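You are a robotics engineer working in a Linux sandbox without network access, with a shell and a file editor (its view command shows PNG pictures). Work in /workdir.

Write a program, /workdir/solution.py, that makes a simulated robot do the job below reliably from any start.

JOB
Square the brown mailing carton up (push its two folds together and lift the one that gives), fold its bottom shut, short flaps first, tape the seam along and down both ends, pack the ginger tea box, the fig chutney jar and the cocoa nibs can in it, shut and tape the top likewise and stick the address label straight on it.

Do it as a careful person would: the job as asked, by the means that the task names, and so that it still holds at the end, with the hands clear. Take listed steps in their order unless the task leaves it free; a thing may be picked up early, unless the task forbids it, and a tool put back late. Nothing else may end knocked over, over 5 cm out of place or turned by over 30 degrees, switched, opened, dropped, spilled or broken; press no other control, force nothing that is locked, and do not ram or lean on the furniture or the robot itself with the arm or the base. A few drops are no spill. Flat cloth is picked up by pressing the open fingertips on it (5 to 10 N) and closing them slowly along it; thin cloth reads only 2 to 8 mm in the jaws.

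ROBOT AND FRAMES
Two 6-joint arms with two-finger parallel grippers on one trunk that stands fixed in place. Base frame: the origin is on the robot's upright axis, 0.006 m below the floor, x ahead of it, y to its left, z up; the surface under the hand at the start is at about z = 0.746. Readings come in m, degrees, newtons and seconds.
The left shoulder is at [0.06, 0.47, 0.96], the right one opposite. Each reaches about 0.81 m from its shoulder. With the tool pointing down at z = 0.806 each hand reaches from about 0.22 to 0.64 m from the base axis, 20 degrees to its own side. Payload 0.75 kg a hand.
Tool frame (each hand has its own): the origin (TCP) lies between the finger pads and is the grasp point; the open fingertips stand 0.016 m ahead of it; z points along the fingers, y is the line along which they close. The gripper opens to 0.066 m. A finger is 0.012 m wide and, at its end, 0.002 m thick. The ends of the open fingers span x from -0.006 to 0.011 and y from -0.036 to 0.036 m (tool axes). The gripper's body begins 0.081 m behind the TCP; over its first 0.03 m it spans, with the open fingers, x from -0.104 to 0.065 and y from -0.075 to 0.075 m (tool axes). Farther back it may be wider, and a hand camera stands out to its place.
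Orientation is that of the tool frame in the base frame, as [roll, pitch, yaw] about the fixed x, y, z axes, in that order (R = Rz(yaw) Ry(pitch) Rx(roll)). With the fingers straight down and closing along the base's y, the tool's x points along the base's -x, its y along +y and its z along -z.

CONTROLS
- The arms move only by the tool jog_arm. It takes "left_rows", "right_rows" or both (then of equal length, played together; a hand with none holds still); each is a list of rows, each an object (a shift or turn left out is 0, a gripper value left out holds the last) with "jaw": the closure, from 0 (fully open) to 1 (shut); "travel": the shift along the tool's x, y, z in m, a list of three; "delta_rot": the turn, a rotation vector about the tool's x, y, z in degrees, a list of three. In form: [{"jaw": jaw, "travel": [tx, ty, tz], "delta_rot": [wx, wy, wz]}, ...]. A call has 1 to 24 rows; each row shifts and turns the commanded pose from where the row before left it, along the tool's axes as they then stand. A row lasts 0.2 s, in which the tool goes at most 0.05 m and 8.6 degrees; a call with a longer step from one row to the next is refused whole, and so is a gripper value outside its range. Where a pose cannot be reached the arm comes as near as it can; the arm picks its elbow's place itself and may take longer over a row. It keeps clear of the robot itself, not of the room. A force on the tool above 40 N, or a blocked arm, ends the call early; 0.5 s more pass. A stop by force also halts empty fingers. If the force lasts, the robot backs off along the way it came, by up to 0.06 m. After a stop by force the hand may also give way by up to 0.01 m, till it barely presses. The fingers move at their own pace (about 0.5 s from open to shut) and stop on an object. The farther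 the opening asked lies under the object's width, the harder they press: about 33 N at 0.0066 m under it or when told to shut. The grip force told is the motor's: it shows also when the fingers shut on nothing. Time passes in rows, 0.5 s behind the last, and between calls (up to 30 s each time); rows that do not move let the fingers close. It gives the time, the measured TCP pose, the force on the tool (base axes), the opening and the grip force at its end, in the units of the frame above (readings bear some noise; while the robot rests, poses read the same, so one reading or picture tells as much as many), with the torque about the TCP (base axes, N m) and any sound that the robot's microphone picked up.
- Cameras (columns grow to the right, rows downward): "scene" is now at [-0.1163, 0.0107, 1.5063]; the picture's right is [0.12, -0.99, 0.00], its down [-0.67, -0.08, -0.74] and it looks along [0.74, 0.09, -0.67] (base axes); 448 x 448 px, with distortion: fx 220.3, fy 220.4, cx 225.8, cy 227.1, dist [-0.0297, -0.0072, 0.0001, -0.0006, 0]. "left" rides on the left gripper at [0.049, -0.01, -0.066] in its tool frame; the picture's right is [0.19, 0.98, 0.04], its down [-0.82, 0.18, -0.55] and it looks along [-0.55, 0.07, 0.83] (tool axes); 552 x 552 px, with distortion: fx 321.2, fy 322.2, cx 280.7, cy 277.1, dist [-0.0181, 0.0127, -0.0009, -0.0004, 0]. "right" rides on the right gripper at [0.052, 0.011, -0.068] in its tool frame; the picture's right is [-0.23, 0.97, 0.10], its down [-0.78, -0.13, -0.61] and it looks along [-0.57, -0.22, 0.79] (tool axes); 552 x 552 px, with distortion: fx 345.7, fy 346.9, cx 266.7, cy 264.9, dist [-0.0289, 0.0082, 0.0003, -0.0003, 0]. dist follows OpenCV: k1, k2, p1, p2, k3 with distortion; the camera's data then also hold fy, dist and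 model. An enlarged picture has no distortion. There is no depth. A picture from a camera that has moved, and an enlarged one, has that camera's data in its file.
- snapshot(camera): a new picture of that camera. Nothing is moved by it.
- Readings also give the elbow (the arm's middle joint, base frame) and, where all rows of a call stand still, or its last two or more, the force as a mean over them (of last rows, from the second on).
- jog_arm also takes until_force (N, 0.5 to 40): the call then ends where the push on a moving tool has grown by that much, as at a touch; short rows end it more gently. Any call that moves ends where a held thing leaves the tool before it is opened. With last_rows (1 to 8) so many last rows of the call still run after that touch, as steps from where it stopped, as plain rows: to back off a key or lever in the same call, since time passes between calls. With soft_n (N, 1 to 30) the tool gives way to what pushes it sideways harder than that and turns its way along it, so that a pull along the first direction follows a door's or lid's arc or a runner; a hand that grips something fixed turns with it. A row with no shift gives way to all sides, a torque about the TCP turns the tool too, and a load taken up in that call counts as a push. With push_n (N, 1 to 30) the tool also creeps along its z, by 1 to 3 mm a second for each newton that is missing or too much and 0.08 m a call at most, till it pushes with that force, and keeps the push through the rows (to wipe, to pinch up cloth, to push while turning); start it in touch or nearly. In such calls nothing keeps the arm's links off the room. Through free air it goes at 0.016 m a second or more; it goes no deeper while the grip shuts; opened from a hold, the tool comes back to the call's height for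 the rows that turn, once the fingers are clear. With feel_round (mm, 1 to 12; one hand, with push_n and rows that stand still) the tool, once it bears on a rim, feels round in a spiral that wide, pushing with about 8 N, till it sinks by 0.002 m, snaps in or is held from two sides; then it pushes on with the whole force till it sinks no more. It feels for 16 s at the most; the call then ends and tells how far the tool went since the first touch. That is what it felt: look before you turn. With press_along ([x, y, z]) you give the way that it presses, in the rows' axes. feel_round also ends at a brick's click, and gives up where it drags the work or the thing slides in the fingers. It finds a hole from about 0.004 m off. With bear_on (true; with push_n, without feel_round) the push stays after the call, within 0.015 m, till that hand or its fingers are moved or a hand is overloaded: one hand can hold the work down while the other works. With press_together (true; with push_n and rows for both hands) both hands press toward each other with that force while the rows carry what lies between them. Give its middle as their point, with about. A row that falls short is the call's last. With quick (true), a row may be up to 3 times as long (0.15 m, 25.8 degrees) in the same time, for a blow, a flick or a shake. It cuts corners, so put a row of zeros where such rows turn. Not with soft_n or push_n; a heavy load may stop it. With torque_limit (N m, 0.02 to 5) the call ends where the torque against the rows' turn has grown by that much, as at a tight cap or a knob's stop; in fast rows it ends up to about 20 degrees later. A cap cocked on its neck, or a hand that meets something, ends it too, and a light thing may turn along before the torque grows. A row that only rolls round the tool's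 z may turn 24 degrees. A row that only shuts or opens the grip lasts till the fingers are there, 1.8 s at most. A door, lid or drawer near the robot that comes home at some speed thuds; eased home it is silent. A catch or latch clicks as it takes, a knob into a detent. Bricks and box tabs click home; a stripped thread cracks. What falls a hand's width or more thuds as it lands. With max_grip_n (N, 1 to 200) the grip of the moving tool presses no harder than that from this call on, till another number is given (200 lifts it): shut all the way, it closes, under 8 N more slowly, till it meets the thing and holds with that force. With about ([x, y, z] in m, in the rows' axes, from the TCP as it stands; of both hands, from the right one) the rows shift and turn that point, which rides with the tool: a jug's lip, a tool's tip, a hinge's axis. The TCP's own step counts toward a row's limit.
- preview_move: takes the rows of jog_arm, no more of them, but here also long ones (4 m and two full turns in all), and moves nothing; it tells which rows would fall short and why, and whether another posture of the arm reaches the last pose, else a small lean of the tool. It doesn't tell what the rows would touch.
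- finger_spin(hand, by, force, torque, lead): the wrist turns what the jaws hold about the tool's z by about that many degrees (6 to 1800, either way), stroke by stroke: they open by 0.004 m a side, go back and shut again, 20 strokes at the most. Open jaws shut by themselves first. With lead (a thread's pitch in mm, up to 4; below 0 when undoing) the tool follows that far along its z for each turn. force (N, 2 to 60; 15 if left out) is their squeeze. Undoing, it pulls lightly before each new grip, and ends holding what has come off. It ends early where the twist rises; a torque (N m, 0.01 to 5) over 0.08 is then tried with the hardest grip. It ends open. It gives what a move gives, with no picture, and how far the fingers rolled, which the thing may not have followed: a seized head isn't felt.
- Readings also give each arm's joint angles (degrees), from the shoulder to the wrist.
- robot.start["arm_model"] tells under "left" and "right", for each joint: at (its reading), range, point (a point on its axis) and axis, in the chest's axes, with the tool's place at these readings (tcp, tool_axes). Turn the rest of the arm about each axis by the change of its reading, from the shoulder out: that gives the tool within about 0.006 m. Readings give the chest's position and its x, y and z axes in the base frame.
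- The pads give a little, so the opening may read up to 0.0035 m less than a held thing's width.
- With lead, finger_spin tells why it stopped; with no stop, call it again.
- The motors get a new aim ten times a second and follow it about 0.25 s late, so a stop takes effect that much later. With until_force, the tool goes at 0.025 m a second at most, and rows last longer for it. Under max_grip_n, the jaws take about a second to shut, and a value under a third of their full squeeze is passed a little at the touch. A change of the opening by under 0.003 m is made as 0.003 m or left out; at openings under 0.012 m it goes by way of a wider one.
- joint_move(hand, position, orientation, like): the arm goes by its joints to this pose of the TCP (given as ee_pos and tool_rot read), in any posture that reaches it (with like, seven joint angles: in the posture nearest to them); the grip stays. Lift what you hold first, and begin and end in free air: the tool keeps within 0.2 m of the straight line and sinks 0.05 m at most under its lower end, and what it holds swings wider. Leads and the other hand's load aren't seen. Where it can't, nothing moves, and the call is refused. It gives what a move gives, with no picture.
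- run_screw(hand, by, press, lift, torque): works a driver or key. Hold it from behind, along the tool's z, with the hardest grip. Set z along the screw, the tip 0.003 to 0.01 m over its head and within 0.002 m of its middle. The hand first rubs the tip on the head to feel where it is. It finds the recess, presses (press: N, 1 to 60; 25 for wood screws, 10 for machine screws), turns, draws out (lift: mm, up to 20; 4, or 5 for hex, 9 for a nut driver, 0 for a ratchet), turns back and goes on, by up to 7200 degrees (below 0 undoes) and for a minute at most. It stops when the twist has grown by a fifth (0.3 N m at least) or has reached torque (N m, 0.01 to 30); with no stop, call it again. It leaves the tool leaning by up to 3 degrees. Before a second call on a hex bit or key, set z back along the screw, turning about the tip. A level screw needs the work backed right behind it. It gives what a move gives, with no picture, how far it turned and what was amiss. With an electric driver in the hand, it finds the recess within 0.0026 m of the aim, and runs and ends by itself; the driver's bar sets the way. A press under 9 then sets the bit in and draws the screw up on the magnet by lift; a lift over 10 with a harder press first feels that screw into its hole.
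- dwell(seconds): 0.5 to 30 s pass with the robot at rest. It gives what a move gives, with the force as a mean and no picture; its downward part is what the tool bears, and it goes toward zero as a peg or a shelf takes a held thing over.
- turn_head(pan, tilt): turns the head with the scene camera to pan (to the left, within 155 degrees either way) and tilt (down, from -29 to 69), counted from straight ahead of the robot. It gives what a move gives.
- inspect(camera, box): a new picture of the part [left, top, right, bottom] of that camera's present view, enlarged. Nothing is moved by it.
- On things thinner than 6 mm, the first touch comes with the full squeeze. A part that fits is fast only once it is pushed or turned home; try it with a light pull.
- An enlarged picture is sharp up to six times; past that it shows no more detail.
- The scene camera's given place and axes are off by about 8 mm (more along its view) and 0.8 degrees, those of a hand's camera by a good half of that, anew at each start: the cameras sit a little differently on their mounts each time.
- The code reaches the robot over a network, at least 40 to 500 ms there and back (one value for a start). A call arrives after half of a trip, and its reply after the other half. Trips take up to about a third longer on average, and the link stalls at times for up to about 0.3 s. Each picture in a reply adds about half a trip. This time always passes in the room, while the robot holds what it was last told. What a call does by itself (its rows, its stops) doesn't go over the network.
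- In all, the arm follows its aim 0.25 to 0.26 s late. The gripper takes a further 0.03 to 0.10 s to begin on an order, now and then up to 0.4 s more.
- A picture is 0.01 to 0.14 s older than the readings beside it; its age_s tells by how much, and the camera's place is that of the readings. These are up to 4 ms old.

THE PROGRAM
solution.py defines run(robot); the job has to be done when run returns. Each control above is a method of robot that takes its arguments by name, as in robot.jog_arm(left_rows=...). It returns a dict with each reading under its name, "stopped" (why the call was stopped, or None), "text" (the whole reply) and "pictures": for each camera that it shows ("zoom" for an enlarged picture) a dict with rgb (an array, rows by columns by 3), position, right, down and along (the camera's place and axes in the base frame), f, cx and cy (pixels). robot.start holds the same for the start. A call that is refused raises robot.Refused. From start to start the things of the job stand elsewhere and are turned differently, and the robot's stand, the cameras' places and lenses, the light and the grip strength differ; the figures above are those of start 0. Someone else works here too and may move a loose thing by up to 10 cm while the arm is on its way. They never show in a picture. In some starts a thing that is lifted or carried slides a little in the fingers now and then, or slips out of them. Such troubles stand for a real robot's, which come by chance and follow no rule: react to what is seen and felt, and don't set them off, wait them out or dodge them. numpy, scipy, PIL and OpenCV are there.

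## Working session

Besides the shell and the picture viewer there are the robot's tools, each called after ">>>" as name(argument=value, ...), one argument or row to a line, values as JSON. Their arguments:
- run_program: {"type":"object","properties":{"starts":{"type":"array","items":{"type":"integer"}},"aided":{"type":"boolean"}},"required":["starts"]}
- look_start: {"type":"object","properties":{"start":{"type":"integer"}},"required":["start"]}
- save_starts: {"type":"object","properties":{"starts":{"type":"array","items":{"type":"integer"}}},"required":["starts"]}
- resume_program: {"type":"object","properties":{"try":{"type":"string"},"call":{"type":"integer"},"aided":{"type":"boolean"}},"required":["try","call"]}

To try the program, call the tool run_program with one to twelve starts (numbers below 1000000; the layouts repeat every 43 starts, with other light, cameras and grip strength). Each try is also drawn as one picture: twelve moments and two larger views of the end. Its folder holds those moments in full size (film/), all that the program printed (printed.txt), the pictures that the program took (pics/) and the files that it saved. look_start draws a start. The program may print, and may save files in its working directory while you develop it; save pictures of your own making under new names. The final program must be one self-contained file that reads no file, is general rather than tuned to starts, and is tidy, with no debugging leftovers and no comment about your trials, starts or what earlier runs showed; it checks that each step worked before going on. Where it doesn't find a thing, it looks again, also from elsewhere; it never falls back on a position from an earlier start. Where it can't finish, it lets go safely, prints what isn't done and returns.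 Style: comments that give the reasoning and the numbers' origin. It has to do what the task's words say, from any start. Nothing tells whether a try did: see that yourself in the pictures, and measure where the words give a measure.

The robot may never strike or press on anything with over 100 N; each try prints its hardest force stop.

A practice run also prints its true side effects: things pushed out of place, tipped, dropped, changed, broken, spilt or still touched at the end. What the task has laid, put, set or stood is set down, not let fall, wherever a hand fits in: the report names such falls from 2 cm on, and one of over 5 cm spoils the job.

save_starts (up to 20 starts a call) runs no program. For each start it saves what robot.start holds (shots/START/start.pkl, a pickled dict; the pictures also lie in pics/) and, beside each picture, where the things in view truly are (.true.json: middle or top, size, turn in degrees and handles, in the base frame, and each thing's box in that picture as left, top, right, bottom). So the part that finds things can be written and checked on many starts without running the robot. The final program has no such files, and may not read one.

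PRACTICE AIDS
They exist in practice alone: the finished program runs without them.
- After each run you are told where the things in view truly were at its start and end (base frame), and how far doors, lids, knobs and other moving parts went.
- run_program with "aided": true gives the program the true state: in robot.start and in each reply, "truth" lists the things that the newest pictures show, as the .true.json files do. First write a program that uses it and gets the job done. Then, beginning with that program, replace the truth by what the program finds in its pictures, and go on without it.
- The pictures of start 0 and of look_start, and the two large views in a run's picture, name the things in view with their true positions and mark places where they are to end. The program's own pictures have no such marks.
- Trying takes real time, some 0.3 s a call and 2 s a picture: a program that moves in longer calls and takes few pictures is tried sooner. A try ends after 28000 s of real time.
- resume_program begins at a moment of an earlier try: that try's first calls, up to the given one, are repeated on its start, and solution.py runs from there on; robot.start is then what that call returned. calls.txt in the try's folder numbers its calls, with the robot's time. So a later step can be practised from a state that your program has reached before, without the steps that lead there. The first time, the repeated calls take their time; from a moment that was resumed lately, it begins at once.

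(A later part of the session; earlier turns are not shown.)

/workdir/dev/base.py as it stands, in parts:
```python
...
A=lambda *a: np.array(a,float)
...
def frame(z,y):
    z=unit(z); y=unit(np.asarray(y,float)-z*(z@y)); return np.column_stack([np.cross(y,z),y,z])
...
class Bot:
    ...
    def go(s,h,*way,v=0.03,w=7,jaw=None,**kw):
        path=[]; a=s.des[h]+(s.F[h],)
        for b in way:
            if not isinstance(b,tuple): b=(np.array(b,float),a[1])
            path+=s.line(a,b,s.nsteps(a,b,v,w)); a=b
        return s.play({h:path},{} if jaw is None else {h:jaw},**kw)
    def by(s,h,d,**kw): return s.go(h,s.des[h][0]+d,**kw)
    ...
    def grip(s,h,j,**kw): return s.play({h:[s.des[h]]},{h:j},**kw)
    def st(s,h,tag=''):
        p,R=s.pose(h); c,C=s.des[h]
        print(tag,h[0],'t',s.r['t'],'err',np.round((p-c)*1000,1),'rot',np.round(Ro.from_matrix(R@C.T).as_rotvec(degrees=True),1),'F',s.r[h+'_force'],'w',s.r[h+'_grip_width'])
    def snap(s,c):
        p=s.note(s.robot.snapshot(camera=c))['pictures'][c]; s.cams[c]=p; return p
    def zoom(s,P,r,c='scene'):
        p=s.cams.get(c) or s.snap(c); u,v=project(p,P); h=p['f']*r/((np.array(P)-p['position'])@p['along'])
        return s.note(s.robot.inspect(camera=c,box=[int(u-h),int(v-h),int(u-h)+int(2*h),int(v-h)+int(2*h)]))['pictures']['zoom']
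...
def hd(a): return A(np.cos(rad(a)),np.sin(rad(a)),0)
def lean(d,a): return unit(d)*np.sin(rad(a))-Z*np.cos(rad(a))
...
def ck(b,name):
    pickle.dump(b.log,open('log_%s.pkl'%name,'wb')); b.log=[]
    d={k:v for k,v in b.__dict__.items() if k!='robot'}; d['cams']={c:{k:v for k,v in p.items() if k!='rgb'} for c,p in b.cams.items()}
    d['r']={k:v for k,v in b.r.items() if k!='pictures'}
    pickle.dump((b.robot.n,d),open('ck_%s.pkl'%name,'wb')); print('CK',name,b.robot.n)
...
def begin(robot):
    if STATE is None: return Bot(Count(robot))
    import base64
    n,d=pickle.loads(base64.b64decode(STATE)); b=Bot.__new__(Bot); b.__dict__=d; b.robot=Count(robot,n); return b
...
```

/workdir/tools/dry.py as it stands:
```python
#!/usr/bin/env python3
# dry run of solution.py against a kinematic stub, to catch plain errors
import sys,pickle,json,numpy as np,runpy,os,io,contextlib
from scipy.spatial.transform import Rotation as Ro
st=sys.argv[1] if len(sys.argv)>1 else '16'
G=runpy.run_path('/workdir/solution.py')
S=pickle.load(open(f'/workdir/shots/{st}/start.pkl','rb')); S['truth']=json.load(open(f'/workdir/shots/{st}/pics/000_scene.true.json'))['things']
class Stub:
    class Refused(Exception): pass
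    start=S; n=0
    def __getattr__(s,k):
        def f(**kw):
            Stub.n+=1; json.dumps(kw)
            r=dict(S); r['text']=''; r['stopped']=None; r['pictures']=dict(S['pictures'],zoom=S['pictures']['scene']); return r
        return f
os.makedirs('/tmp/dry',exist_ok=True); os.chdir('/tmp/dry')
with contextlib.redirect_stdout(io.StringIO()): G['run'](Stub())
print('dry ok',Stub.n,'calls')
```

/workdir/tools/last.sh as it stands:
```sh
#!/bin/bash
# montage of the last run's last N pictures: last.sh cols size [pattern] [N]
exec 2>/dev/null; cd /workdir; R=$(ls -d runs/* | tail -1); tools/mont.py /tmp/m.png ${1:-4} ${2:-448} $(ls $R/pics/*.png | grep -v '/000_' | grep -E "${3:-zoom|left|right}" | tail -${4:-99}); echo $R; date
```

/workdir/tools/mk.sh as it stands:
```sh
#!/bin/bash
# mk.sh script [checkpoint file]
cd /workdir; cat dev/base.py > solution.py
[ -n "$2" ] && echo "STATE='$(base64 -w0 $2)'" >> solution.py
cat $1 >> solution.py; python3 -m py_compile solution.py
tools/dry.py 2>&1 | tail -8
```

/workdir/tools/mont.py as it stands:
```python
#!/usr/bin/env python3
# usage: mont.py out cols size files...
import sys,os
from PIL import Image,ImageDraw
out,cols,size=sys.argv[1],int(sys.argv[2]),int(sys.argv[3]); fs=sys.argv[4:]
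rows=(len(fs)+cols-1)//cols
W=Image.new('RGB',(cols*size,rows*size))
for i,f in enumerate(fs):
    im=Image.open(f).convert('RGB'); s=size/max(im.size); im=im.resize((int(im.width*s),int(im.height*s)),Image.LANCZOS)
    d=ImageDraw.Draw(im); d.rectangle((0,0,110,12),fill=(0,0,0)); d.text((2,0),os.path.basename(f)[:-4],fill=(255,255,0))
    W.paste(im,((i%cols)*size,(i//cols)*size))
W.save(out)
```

>>> run_program(
  starts=[16],
  aided=true,
)

```text
start 16: the program ran to its end; ended at 54 s after 36 calls; force stops 1, the hardest at 40 N; side effects: parcel label feed is still touched; parcel label is still touched; picture: runs/046_start16/film.png
truly, at the start (base frame, m): brown mailing carton middle [0.44, -0.133, 0.739], turned -101.0 degrees; ginger tea box middle [0.271, 0.129, 0.766], turned -34.0 degrees; brown mailing carton inside top [0.396, -0.124, 0.815], turned -101.0 degrees; fig chutney jar middle [0.41, 0.119, 0.77], turned -80.0 degrees; cocoa nibs can middle [0.339, 0.207, 0.77], turned -114.0 degrees; address label middle [0.537, 0.135, 0.812], turned -70.0 degrees; brown mailing carton front bottom flap middle [0.352, -0.116, 0.739], turned to 0.0 degrees (shut 90.0, open 0.0); brown mailing carton back bottom flap middle [0.324, -0.263, 0.748], turned to 0.0 degrees (shut 90.0, open 0.0); brown mailing carton back wall middle [0.412, -0.28, 0.748], turned to 178.0 degrees (shut 90.0, open 0.0); brown mailing carton left bottom flap middle [0.363, -0.082, 0.745], turned to 0.0 degrees (shut 90.0, open 0.0); brown mailing carton left wall middle [0.446, -0.098, 0.745], turned to 2.0 degrees (shut 90.0, open 0.0); brown mailing carton front top flap middle [0.527, -0.149, 0.739], turned to 0.0 degrees (shut 90.0, open 0.0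); brown mailing carton back top flap middle [0.499, -0.296, 0.748], turned to 0.0 degrees (shut 90.0, open 0.0); brown mailing carton left top flap middle [0.53, -0.114, 0.745], turned to 0.0 degrees (shut 90.0, open 0.0); label feeder middle [0.561, 0.144, 0.774], turned -70.0 degrees; carton leaflet middle [0.695, -0.222, 0.87], turned -92.0 degrees
truly, at the end (base frame, m): brown mailing carton middle [0.44, -0.133, 0.739], turned -101.0 degrees; ginger tea box middle [0.271, 0.129, 0.766], turned -34.0 degrees; brown mailing carton inside top [0.396, -0.124, 0.815], turned -101.0 degrees; fig chutney jar middle [0.288, 0.018, 0.77], turned -79.0 degrees; cocoa nibs can middle [0.339, 0.207, 0.77], turned -114.0 degrees; address label middle [0.491, 0.131, 0.815], turned -72.0 degrees; label feeder middle [0.516, 0.139, 0.774], turned -72.0 degrees; brown mailing carton left wall middle [0.446, -0.098, 0.745], turned to 2.0 degrees (shut 90.0, open 0.0); brown mailing carton left bottom flap middle [0.363, -0.082, 0.745], turned to 0.0 degrees (shut 90.0, open 0.0); brown mailing carton front bottom flap middle [0.352, -0.116, 0.739], turned to 0.0 degrees (shut 90.0, open 0.0); brown mailing carton left top flap middle [0.53, -0.114, 0.745], turned to 0.0 degrees (shut 90.0, open 0.0); brown mailing carton front top flap middle [0.527, -0.149, 0.739], turned to 0.0 degrees (shut 90.0, open 0.0); brown mailing carton back wall middle [0.412, -0.28, 0.748], turned to 178.0 degrees (shut 90.0, open 0.0); brown mailing carton back bottom flap middle [0.324, -0.263, 0.748], turned to 0.0 degrees (shut 90.0, open 0.0); brown mailing carton back top flap middle [0.499, -0.296, 0.748], turned to 0.0 degrees (shut 90.0, open 0.0); carton leaflet middle [0.695, -0.222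, 0.87], turned -92.0 degrees
truly, parts that move: brown mailing carton front bottom flap turns from 90 (shut) to 0 (open) degrees: 0 at the start, 0 to 0 on the way, 0 at the end; brown mailing carton back bottom flap turns from 90 (shut) to 0 (open) degrees: 0 at the start, 0 to 0 on the way, 0 at the end; brown mailing carton back wall turns from 90 (shut) to 0 (open) degrees: 178 at the start, 178 to 178 on the way, 178 at the end; brown mailing carton left bottom flap turns from 90 (shut) to 0 (open) degrees: 0 at the start, 0 to 0 on the way, 0 at the end; brown mailing carton left wall turns from 90 (shut) to 0 (open) degrees: 2 at the start, 2 to 2 on the way, 2 at the end; brown mailing carton front top flap turns from 90 (shut) to 0 (open) degrees: 0 at the start, 0 to 0 on the way, 0 at the end; brown mailing carton back top flap turns from 90 (shut) to 0 (open) degrees: 0 at the start, 0 to 0 on the way, 0 at the end; brown mailing carton left top flap turns from 90 (shut) to 0 (open) degrees: 0 at the start, 0 to 0 on the way, 0 at the end
{'name': 'address label', 'centre': [0.537, 0.135, 0.812], 'size': [0.076, 0.114, 0.0], 'yaw': -70.0, 'tilt': 0, 'foot_top_z': [0.811, 0.813], 't': 0.0}
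{'name': 'label feeder', 'centre': [0.561, 0.144, 0.774], 'size': [0.12, 0.118, 0.075], 'yaw': -70.0, 'tilt': 0, 'foot_top_z': [0.737, 0.812], 't': 0.0}
enter left 6 [-43.8432  12.719  102.2039  -5.3198  35.3371   9.681 ]
jgo left [ 0.1  0.2  0.2  0.   0.2 -0.2]
 l t 8.4 err [-2.9  0.9 -4.3] rot [0.2 0.1 0.1] F [1.8, 1.2, 6.2] w 0.0503
jgo right [ 0.1  0.2 -0.1 -0.4  0.1  0.5]
enter left 18 [-62.4671  36.3989  85.8863  76.518   73.3318 151.0289]
jgo left [ 0.1  0.2  0.1 -0.2 -0.  -0.4]
at [0.537, 0.135, 0.812] -70.0 0 [0.076, 0.114, 0.0] [0.561, 0.144, 0.774]
 l t 39.8 err [-2.   3.4 -3.9] rot [0.2 0.  0.1] F [-6.8, 8.6, 5.3] w 0.0324
CK at 20
shut [0.537, 0.135, 0.814] -70.0 0 [0.076, 0.114, 0.0] [0.561, 0.144, 0.774]
 l t 42.0 err [-0.8  2.1 -2.2] rot [ 0.2 -0.2  0.1] F [-9.5, 11.9, 6.9] w 0.0062
pull [0.528, 0.137, 0.814] -72.0 0 [0.076, 0.114, 0.0] [0.553, 0.145, 0.774]
 l t 45.3 err [  4.9  11.1 -12.2] rot [0.9 0.7 1. ] F [17.4, -9.7, -14.7] w 0.0062
pull [0.497, 0.132, 0.815] -72.0 0 [0.076, 0.114, 0.0] [0.522, 0.14, 0.774]
 l t 49.8 err [  0.2  15.8 -31.5] rot [1.7 1.8 1.7] F [17.3, -14.6, -24.9] w 0.0062
   TXT stopped in row 4 (left hand): the force on the tool passed its limit at 40 N (the readings are from after the stop); the commanded pose is now the measured one
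free [0.491, 0.131, 0.815] -72.0 0 [0.076, 0.114, 0.0] [0.516, 0.139, 0.774]
 l t 52.5 err [0. 0. 0.] rot [0. 0. 0.] F [-4.1, 3.2, 0.7] w 0.0062
CK free 36
```

```bash
cd /workdir && tools/last.sh 4 448 zoom 11
```

```text
runs/046_start16
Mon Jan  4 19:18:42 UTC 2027
```

View /tmp/m.png

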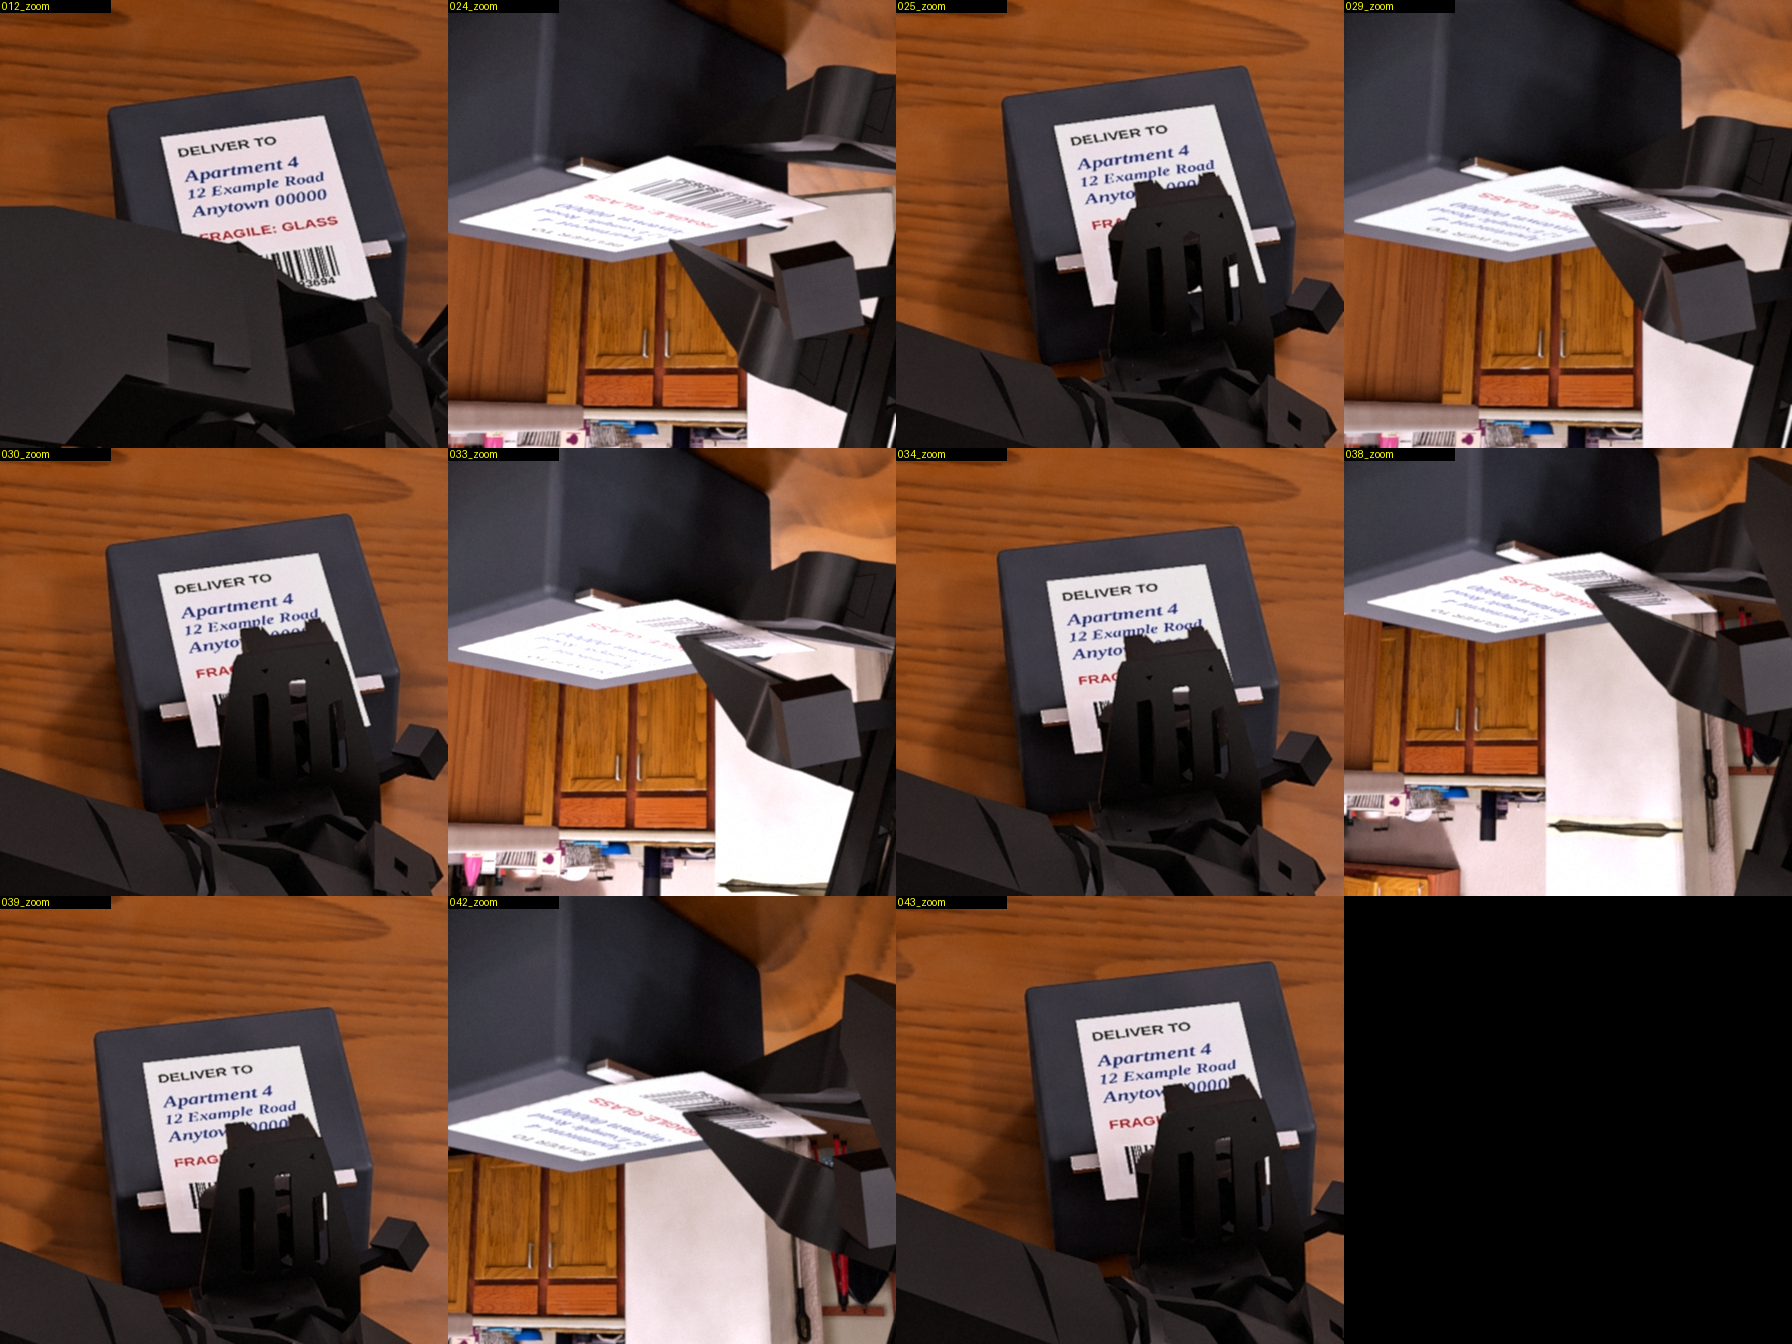

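```bash
cd /workdir && cat > dev/e25.py <<'EOF'
def run(robot):
    b=begin(robot); zt=b.zt=.737
    lab=A(*b.T['address label']['centre']); a=hd(b.T['address label']['yaw']); n=np.cross(Z,a)
    def look(tag):
        b.snap('right'); P=b.des['left'][0]+n*.04; b.zoom(P,.08,'right'); t=b.T['address label']; print(tag,t['centre'],t.get('yaw'),t.get('tilt'),t['foot_top_z'],b.T['label feeder']['centre']); b.st('left')
    b.by('left',-n*.021+Z*.004)
    b.grip('left',1); look('shut')
    b.by('left',Z*.005-n*.008,v=.003); look('pull')
    b.by('left',Z*.01-n*.015,v=.003); look('pull')
    b.by('left',Z*.02-n*.02,v=.003); look('pull')
    b.by('left',Z*.03-n*.03,v=.005); look('free')
    ck(b,'free')
    b.go('left',(b.des['left'][0],frame(lean(n,90),-Z))); look('level')
    ck(b,'level')
EOF
tools/mk.sh dev/e25.py runs/046_start16/ck_at.pkl
```

```text
dry ok 19 calls
```

>>> resume_program(
  try="046_start16",
  call=20,
  aided=true,
)

```text
start 16: the program ran to its end; ended at 58 s after 19 calls; force stops 0; side effects: parcel label is still touched; picture: runs/047_start16/film.png
truly, at the start (base frame, m): brown mailing carton middle [0.44, -0.133, 0.739], turned -101.0 degrees; ginger tea box middle [0.271, 0.129, 0.766], turned -34.0 degrees; brown mailing carton inside top [0.396, -0.124, 0.815], turned -101.0 degrees; fig chutney jar middle [0.41, 0.119, 0.77], turned -80.0 degrees; cocoa nibs can middle [0.339, 0.207, 0.77], turned -114.0 degrees; address label middle [0.537, 0.135, 0.812], turned -70.0 degrees; brown mailing carton front bottom flap middle [0.352, -0.116, 0.739], turned to 0.0 degrees (shut 90.0, open 0.0); brown mailing carton back bottom flap middle [0.324, -0.263, 0.748], turned to 0.0 degrees (shut 90.0, open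 0.0); brown mailing carton back wall middle [0.412, -0.28, 0.748], turned to 178.0 degrees (shut 90.0, open 0.0); brown mailing carton left bottom flap middle [0.363, -0.082, 0.745], turned to 0.0 degrees (shut 90.0, open 0.0); brown mailing carton left wall middle [0.446, -0.098, 0.745], turned to 2.0 degrees (shut 90.0, open 0.0); brown mailing carton front top flap middle [0.527, -0.149, 0.739], turned to 0.0 degrees (shut 90.0, open 0.0); brown mailing carton back top flap middle [0.499, -0.296, 0.748], turned to 0.0 degrees (shut 90.0, open 0.0); brown mailing carton left top flap middle [0.53, -0.114, 0.745], turned to 0.0 degrees (shut 90.0, open 0.0); label feeder middle [0.561, 0.144, 0.774], turned -70.0 degrees; carton leaflet middle [0.695, -0.222, 0.87], turned -92.0 degrees
truly, at the end (base frame, m): brown mailing carton middle [0.44, -0.133, 0.739], turned -101.0 degrees; ginger tea box middle [0.271, 0.129, 0.766], turned -34.0 degrees; brown mailing carton inside top [0.396, -0.124, 0.815], turned -101.0 degrees; fig chutney jar middle [0.288, 0.018, 0.77], turned -79.0 degrees; cocoa nibs can middle [0.339, 0.207, 0.77], turned -114.0 degrees; address label middle [0.468, 0.106, 0.871], turned -70.0 degrees; brown mailing carton left wall middle [0.446, -0.098, 0.745], turned to 2.0 degrees (shut 90.0, open 0.0); brown mailing carton left bottom flap middle [0.363, -0.082, 0.745], turned to 0.0 degrees (shut 90.0, open 0.0); brown mailing carton front bottom flap middle [0.352, -0.116, 0.739], turned to 0.0 degrees (shut 90.0, open 0.0); brown mailing carton left top flap middle [0.53, -0.114, 0.745], turned to 0.0 degrees (shut 90.0, open 0.0); brown mailing carton front top flap middle [0.527, -0.149, 0.739], turned to 0.0 degrees (shut 90.0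, open 0.0); label feeder middle [0.561, 0.144, 0.774], turned -70.0 degrees; brown mailing carton back wall middle [0.412, -0.28, 0.748], turned to 178.0 degrees (shut 90.0, open 0.0); brown mailing carton back bottom flap middle [0.324, -0.263, 0.748], turned to 0.0 degrees (shut 90.0, open 0.0); brown mailing carton back top flap middle [0.499, -0.296, 0.748], turned to 0.0 degrees (shut 90.0, open 0.0); carton leaflet middle [0.695, -0.222, 0.87], turned -92.0 degrees
truly, parts that move: brown mailing carton front bottom flap turns from 90 (shut) to 0 (open) degrees: 0 at the start, 0 to 0 on the way, 0 at the end; brown mailing carton back bottom flap turns from 90 (shut) to 0 (open) degrees: 0 at the start, 0 to 0 on the way, 0 at the end; brown mailing carton back wall turns from 90 (shut) to 0 (open) degrees: 178 at the start, 178 to 178 on the way, 178 at the end; brown mailing carton left bottom flap turns from 90 (shut) to 0 (open) degrees: 0 at the start, 0 to 0 on the way, 0 at the end; brown mailing carton left wall turns from 90 (shut) to 0 (open) degrees: 2 at the start, 2 to 2 on the way, 2 at the end; brown mailing carton front top flap turns from 90 (shut) to 0 (open) degrees: 0 at the start, 0 to 0 on the way, 0 at the end; brown mailing carton back top flap turns from 90 (shut) to 0 (open) degrees: 0 at the start, 0 to 0 on the way, 0 at the end; brown mailing carton left top flap turns from 90 (shut) to 0 (open) degrees: 0 at the start, 0 to 0 on the way, 0 at the end
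shut [0.538, 0.135, 0.818] -70.0 0 [0.812, 0.825] [0.561, 0.144, 0.774]
 l t 43.0 err [-0.9  5.1  4.8] rot [-0.  -0.4  0.5] F [3.8, -5.5, 0.2] w 0.0
pull [0.531, 0.132, 0.824] -70.0 21 [0.812, 0.837] [0.561, 0.144, 0.774]
 l t 45.2 err [5.8 7.6 0.4] rot [ 0.  -0.3  0.6] F [19.0, -5.6, -6.6] w 0.0
pull [0.518, 0.127, 0.82] -70.0 4 [0.812, 0.829] [0.561, 0.144, 0.774]
 l t 48.2 err [ 1.1  4.6 -5.3] rot [0.5 0.1 0.3] F [9.9, -7.1, -7.9] w 0.0
pull [0.495, 0.117, 0.83] -70.0 20 [0.812, 0.848] [0.561, 0.144, 0.774]
 l t 51.8 err [-1.6  1.9 -5.9] rot [0.3 0.1 0.2] F [6.4, -9.8, -8.4] w 0.0
free [0.461, 0.106, 0.849] -70.0 35 [0.819, 0.879] [0.561, 0.144, 0.774]
 l t 55.0 err [-1.7  3.7 -5.4] rot [0.5 0.4 0.4] F [5.4, -11.7, -5.0] w 0.0
CK free 36
level [0.468, 0.106, 0.871] -70.0 18 [0.857, 0.884] [0.561, 0.144, 0.774]
 l t 57.2 err [-1.9  1.7 -2.1] rot [-0.1  0.6  0.1] F [-2.9, 10.2, 4.0] w 0.0
CK level 39
```

```bash
cd /workdir && tools/last.sh 3 448 zoom 6; python3 -c "
from PIL import Image
Image.open('/tmp/m.png').rotate(180).save('/tmp/m.png')"
```

```text
runs/047_start16
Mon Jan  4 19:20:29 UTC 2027
```

View /tmp/m.png

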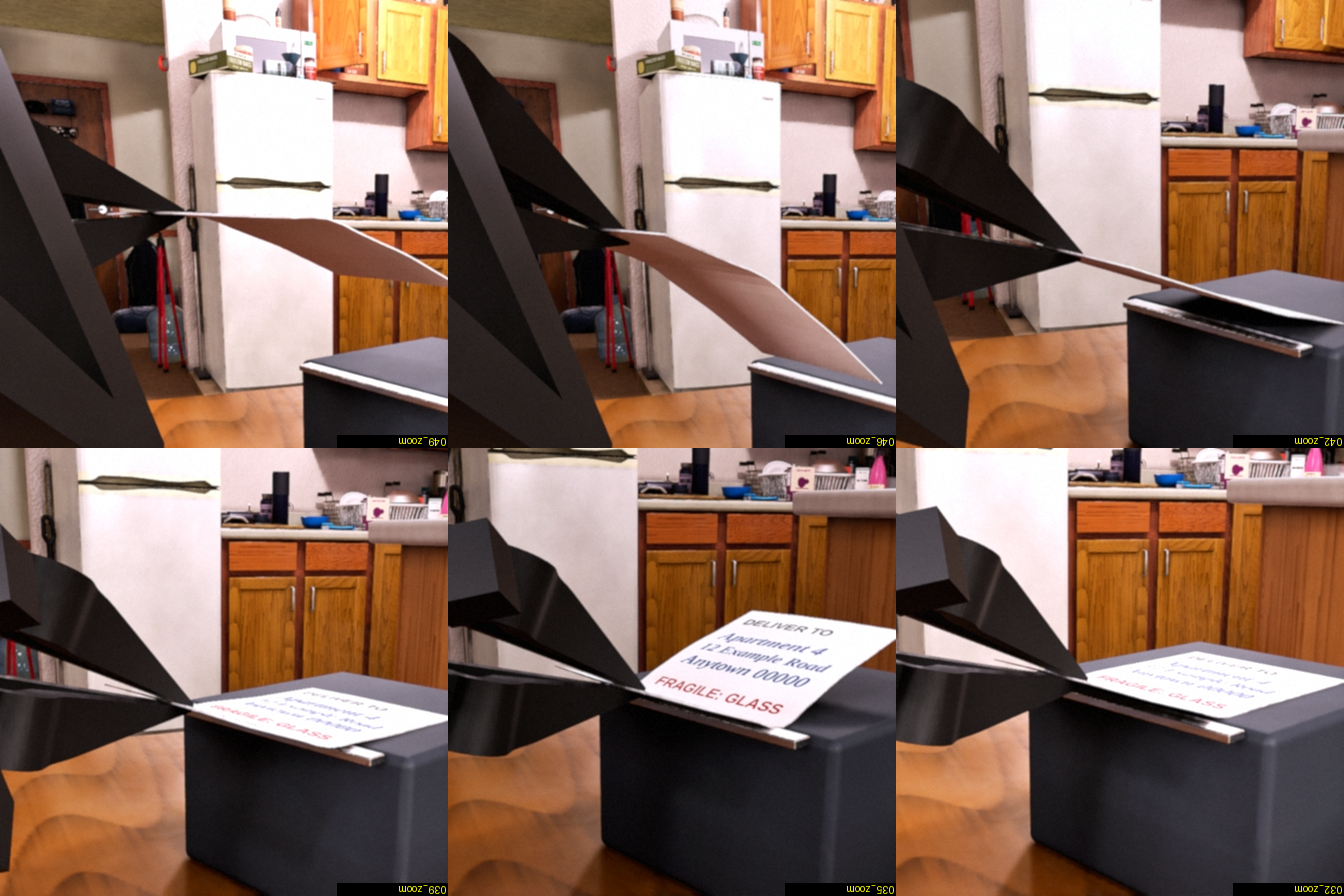

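```bash
cd /workdir && cat tools/plans.py | head -40; for f in 6 7 8 9 16 17 18; do echo "#### e$f"; cat dev/e$f.py; done
```

```text
import json,glob,numpy as np,cv2,pickle
exec(open('/workdir/dev/base.py').read())
W=np.zeros((5*330,4*490,3),np.uint8)
for s in range(20):
    T={}
    for f in glob.glob(f'shots/{s}/pics/*.true.json'):
        for t in json.load(open(f))['things']: T[t['name']]=t
    p=pickle.load(open(f'shots/{s}/start.pkl','rb'))['pictures']['scene']
    i=T['brown mailing carton inside']; c=dict(yaw=i['yaw'],centre=A(*i['top'])+np.cross(Z,hd(i['yaw']))*.045); zt=T['fig chutney jar']['foot_top_z'][0]
    k=340
    jj,ii=np.meshgrid(np.arange(486),np.arange(326)); P=np.stack([.95-ii/k,.52-jj/k,0*ii+zt],-1)
    uv=project(p,P).astype(np.float32); im=cv2.remap(p['rgb'],uv[...,0],uv[...,1],cv2.INTER_CUBIC)[...,::-1].copy()
    px=lambda q:(int((.52-q[1])*k),int((.95-q[0])*k))
    def rect(c,yaw,a0,a1,b,col):
        u=hd(yaw);v=np.cross(Z,u); cv2.polylines(im,[np.array([px(np.array(c)+u*a+v*bb) for a,bb in((a0,-b),(a1,-b),(a1,b),(a0,b))])],True,col,1)
    rect(c['centre'],c['yaw'],-.11,.26,.125,(0,255,0))
    for n,t in T.items():
        if 'size' in t and 'carton' not in n or 'leaflet' in n: rect(t['centre'],t['yaw'],-t['size'][0]/2,t['size'][0]/2,t['size'][1]/2,(255,255,0))
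    for h in SH: cv2.circle(im,px(SH[h]),int(.59*k),(255,0,255),1)
    cv2.putText(im,str(s),(5,25),0,.9,(0,255,255),2)
    W[s//4*330:s//4*330+326,s%4*490:s%4*490+486]=im
cv2.imwrite('/tmp/m.png',W)
#### e6
def run(robot):
    b=begin(robot); c=b.T['carton']; zt=b.zt=c['foot_top_z'][0]
    u=hd(c['yaw']); v=np.cross(Z,u); C=A(*c['centre'][:2],zt)
    b.head(-15,52)
    def look(tag): b.zoom(C+u*.05+Z*.08,.27); b.carton(tag); b.st('left'); b.st('right')
    RL=frame(lean(u,25),v); RR=frame(lean(-u,46),-v)
    L=C-u*.1104; F=C+u*.2607; UPC=A(-.003,0,.016)
    b.jm('left',*at(L-u*.015+Z*.1,RL,UPC)); b.jm('right',*at(F+u*.015+Z*.1,RR,UPC))
    b.both((at(L-u*.01+Z*.005,RL,UPC,-3*Z),at(F+u*.01+Z*.0087,RR,UPC,-3*Z)),v=.01); b.st('left'); b.st('right')
    ck(b,'pre')
    for f in (8,14,20,26):
        b.both((at(L+Z*.005,RL,UPC,-3*Z+f*u),at(F+Z*.0087,RR,UPC,-3*Z-f*u)),v=.003); look('push%d'%f)
        b.both((at(L+Z*.005,RL,UPC,-3*Z+f*u),at(F+Z*.025-u*.001,RR,UPC,-f*u)),v=.003); look('lift%d'%f)
        if b.T['left wall']['now']>4: break
        b.both((at(L+Z*.005,RL,UPC,-3*Z+f*u),at(F+Z*.0087,RR,UPC,-3*Z-f*u)),v=.003)
    ck(b,'sq')
#### e7
def run(robot):
    b=begin(robot); c=b.T['carton']; zt=b.zt
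    u=hd(c['yaw']); v=np.cross(Z,u); C=A(*c['centre'][:2],zt)
    def look(tag): b.zoom(C+u*.08+Z*.08,.27); b.carton(tag); b.st('left'); b.st('right')
    RL=lambda t: frame(lean(u,t),v); RR=lambda t: frame(lean(-u,t),-v)
    UPC=A(-.003,0,.016)
    w=lambda a: u*np.cos(rad(a))+Z*np.sin(rad(a))
    I=np.interp
    def arc(a,k=None,f=None):
        k=a if k is None else k
        L=C-u*.1104+Z*.0035+(u*.07-v*.04)*I(k,[15,55],[0,1]); B=L+u*.2208
        F=B+w(a)*.1503; f=I(k,[10,30],[8,4]); t=I(k,[45,85],[25,53]); hc=.012*np.sin(rad(t))-.0035
        return (at(L+Z*hc,RL(t),UPC,u*f*max(.3,np.cos(rad(a)))-2*Z),
                at(F,RR(I(k,[15,50,70],[46,30,20])),UPC,-w(a)*f))
    b.both(*[arc(a) for a in np.arange(10,102.6,2.5)]); look('102')
    ck(b,'sq102')
    b.by('right',u*.03+Z*.03,v=.005); look('rel')
    b.note(b.robot.dwell(seconds=10)); look('wait')
    b.by('left',-u*.02+Z*.01,v=.005); look('rel')
    ck(b,'sq')
#### e8
def run(robot):
    b=begin(robot); c=b.T['carton']; zt=b.zt
    u=hd(c['yaw']); v=np.cross(Z,u); C=A(*c['centre'][:2],zt); C0=C.copy()
    def look(tag): b.zoom(C0+Z*.08,.27); b.carton(tag); b.st('right')
    RR=lambda t: frame(lean(-u,t),-v)
    UPC=A(-.003,0,.016)
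    w=lambda a: u*np.cos(rad(a))+Z*np.sin(rad(a))
    I=np.interp
    p=b.des['left'][0]; b.go('left',p-u*.03+Z*.02,p-u*.06+Z*.12,p-u*.2+Z*.2); look('left off')
    B=C+u*.1104+Z*.0035
    def arc(a):
        F=B+w(a)*.1503+u*max(0,np.cos(rad(125))-np.cos(rad(a)))*.15
        return at(F,RR(20),UPC,-w(a)*I(a,[102,120],[4,0]))
    b.go('right',*[arc(a) for a in np.arange(105,135.1,2.5)]); look('135')
    ck(b,'135')
    b.go('right',*[arc(a) for a in np.arange(135,160.1,2.5)]); look('160')
    c=b.T['carton']; p=b.des['right'][0]
    b.go('right',*[p+(w(a)-w(160))*.15+Z*(160-a)*.0003 for a in np.arange(160,120,-2)]); look('back120')
    b.go('right',*[p+(w(a)-w(160))*.15+Z*(160-a)*.0003 for a in np.arange(120,90,-2)]); look('back90')
    b.note(b.robot.dwell(seconds=10)); look('wait')
    ck(b,'sq')
#### e9
def run(robot):
    b=begin(robot); c=b.T['carton']; zt=b.zt
    u=hd(c['yaw']); v=np.cross(Z,u); M=(A(*c['centre'])+b.T['back wall']['centre'])/2
    def look(tag): b.zoom(M+Z*.05+u*.04,.27); b.carton(tag); b.st('left'); b.st('right')
    def hold(M,roll,gap=0,f=5):
        out=[]
        for s in (1,-1):
            R=rot(u,roll)@frame(s*u,s*v)
            out.append(at(M+rot(u,roll)@Z*.04-s*u*(.114+gap),R,TIP,s*u*f))
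        return tuple(out)
    M2=A(*M[:2],zt+.126)+u*.04-v*.05
    way=[hold(M,0,.015,0),hold(M,0),hold(M2+Z*.05,0)]+[hold(M2+Z*.05,-a) for a in range(10,91,10)]+[hold(M2,-90)]
    for i,h in enumerate(SH): enter(b,h,[x[i] for x in way])
    b.both(way[0]); b.both(way[1],v=.005); look('grip')
    b.both(*way[2:-1],v=.015); look('rolled')
    b.both(way[-1],v=.008); look('down')
    b.both(hold(M2,-90,.02,0),v=.005); b.both((Z*.18,Z*.18)); look('free')
    ck(b,'stood')
#### e16
def run(robot):
    b=begin(robot); zt=b.zt
    M,u,v=boxpose(b); M0=M.copy()
    def look(tag): b.zoom(M0+Z*.17,.2); b.carton(tag); b.st('left'); b.st('right')
    H=.1255+.047
    RL=frame(lean(u,48),-Z); RR=frame(-Z,-u)
    def sl(a,gap=0):
        w=lambda a: Z*np.cos(rad(a))+u*np.sin(rad(a))
        return at(M+v*.02-u*.1104+Z*H+w(a)*I(a,[0,45,90],[.05,.046,.040])+w(a-90)*(.0035+gap),RL,A(.003,-.033,.016),w(a+90)*2*(gap==0))
    def sr(a,gap=0):
        w=lambda a: Z*np.cos(rad(a))-u*np.sin(rad(a))
        return at(M+v*.038+u*.1104+Z*H+w(a)*I(a,[0,45,90],[.06,.062,.066])+w(a-90)*(.0035+gap),RR,A(.003,-.033,.016),w(a+90)*1.5*(gap==0))
    b.by('left',-u*.05+Z*.03); enter2(b,'left',[sl(0,.012),sl(90)],.03,.07); enter(b,'right',[sr(0,.08),sr(90)],.16); b.go('right',up(sr(0,.012),.04)); look('in')
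    b.both((sl(0,.012),sr(0,.012)))
    b.both(*[(sl(a),sr(a)) for a in range(0,91,5)]); look('90')
    W=at(M+v*.038+Z*(H-.016),RR,TIP,-2.5*Z)
    b.go('right',at(M+v*.038+Z*(H+.001),RR,TIP,-1.5*Z-u*2),W,v=.004); look('wedge')
    b.go('left',sl(80),sl(60,.02),v=.01); look('left off')
    ck(b,'wedge')
    if 5<b.T["left bottom flap"]["now"]<80: return
    def ll(a,gap=0):
        w=lambda a: Z*np.cos(rad(a))+v*np.sin(rad(a))
        return touch(M-u*.05-v*.0752+Z*(H+.0035)+w(a)*I(a,[0,45,90],[.057,.055,.048])+w(a-90)*(.0035+gap+I(a,[0,25],[.006,0])),w(a-90),RL,w(a+90)*3*(gap==0))
    b.go('left',up(sl(0,.02),.04),up(ll(0,.015),.04),jaw=1); b.go('left',ll(0,.015),*[ll(a) for a in range(0,46,5)]); look('near45')
    b.go('left',*[ll(a) for a in range(45,91,5)]); look('near90')
    b.grip('right',.4); b.by('right',Z*.11); look('right off')
    b.grip('right',1)
    M,u,v=boxpose(b)
    def lr(a,gap=0):
        w=lambda a: Z*np.cos(rad(a))-v*np.sin(rad(a))
        return touch(M+u*.0+v*.0752+Z*(H+.0035)+w(a)*I(a,[0,45,90],[.057,.055,.048])+w(a-90)*(.0035+gap+I(a,[0,20],[.005,0])),w(a-90),RR,w(a+90)*3*(gap==0))
    RR=frame(lean(-u,25),-u)
    b.go('right',up(lr(0,.015),.035),lr(0,.015),*[lr(a) for a in range(0,46,5)]); look('far45')
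    b.go('right',*[lr(a) for a in range(45,91,5)]); look('far90')
    ck(b,'shut')
    b.both(*[(ll(a),lr(a)) for a in range(90,29,-10)]); b.both((Z*.05,Z*.1)); look('rel')
    ck(b,'folded')
#### e17
def run(robot):
    b=begin(robot); zt=b.zt
    M,u,v=boxpose(b); M0=M.copy()
    def look(tag): b.zoom(M0+Z*.17,.2); b.carton(tag); b.st('left'); b.st('right')
    H=.1255+.047
    RL=frame(lean(u,48),-Z); RR=frame(-Z,-u)
    def ll(a,gap=0,f=3):
        w=lambda a: Z*np.cos(rad(a))+v*np.sin(rad(a))
        return touch(M-u*.05-v*.0752+Z*(H+.0035)+w(a)*I(a,[0,45,90],[.057,.055,.048])+w(a-90)*(.0035+gap+I(a,[0,25],[.006,0])),w(a-90),RL,w(a+90)*f*(gap==0))
    b.go('left',b.des['left'][0]+Z*.06-u*.04,up(ll(0,.015),.04),jaw=1); b.go('left',ll(0,.015),*[ll(a) for a in range(0,91,5)],ll(90,f=12)); look('near90')
    b.grip('right',.4); b.by('right',Z*.11)
    b.grip('right',1)
    M,u,v=boxpose(b)
    def lr(a,gap=0):
        w=lambda a: Z*np.cos(rad(a))-v*np.sin(rad(a))
        return touch(M+u*.0+v*.0752+Z*(H+.0035)+w(a)*I(a,[0,45,90],[.057,.055,.048])+w(a-90)*(.0035+gap+I(a,[0,20],[.005,0])),w(a-90),RR,w(a+90)*3*(gap==0))
    RR=frame(lean(-u,25),-u)
    b.go('right',up(lr(0,.015),.035),lr(0,.015),*[lr(a) for a in range(0,16,5)]); look('far15')
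    b.go('right',*[lr(a) for a in range(15,46,5)]); look('far45')
    b.go('right',*[lr(a) for a in range(45,91,5)]); look('far90')
    ck(b,'shut')
    b.both(*[(ll(a),lr(a)) for a in range(90,29,-10)]); b.both((Z*.05,Z*.1)); look('rel')
    ck(b,'folded')
#### e18
def run(robot):
    b=begin(robot); zt=b.zt
    M,u,v=boxpose(b); M0=M.copy()
    def look(tag,P=None,r=.22):
        b.zoom(M0+Z*.2+u*.05 if P is None else P,r); b.carton(tag); b.st('left'); b.st('right'); t=b.T.get('red tape gun'); print('   ',t and (t['centre'],t['handles'],t['yaw'],t['tilt'],t['t']),[k for k in b.T if 'tape' in k])
    top=.1255+.054
    b.by('right',Z*.05+u*.15,jaw=0)
    g=b.g=gun_grasp(0,-.042); P=gun_lying(A(.431,-.574,.766),-35,g)
    enter(b,'right',[P],.15); b.go('right',up(P,.05)); b.go('right',P,v=.01); b.grip('right',1); b.st('right')
    b.by('right',Z*.27,v=.025)
    RL=frame(lean(u,60),v); hold=lambda d,f: at(M-u*.06+Z*(top+d),RL,LOW,-Z*f)
    b.go('left',b.des['left'][0]+Z*.02,hold(.09,0),jaw=0); b.go('left',hold(.045,0),hold(0,5),hold(0,12),v=.008); look('held',b.des['right'][0])
    S=M+u*.126+Z*(top-.05)
    way=[gun_at(S+u*.03,-u,80,g),gun_at(S-u*.13+Z*.06,-u,80,g)]
    enter2(b,'right',[gun_at(S+u*.15+v*.05,-u,50,g)]+way,.05,.08); b.go('right',way[0]); look('over')
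    ck(b,'over')
    M,u,v=boxpose(b); S=M+u*.126+Z*(top-.05)
    b.go('right',gun_at(S,-u,80,g,-1*u+3*Z),v=.005); look('wall')
    b.go('right',gun_at(S+Z*.05,-u,80,g,-1*u+3*Z),v=.005); look('up')
    ck(b,'up')
    b.go('right',gun_at(S+Z*.062-u*.012,-u,80,g,-1*Z),gun_at(S+Z*.062-u*.08,-u,80,g,-3*Z),v=.005); look('top')
    ck(b,'top')
```

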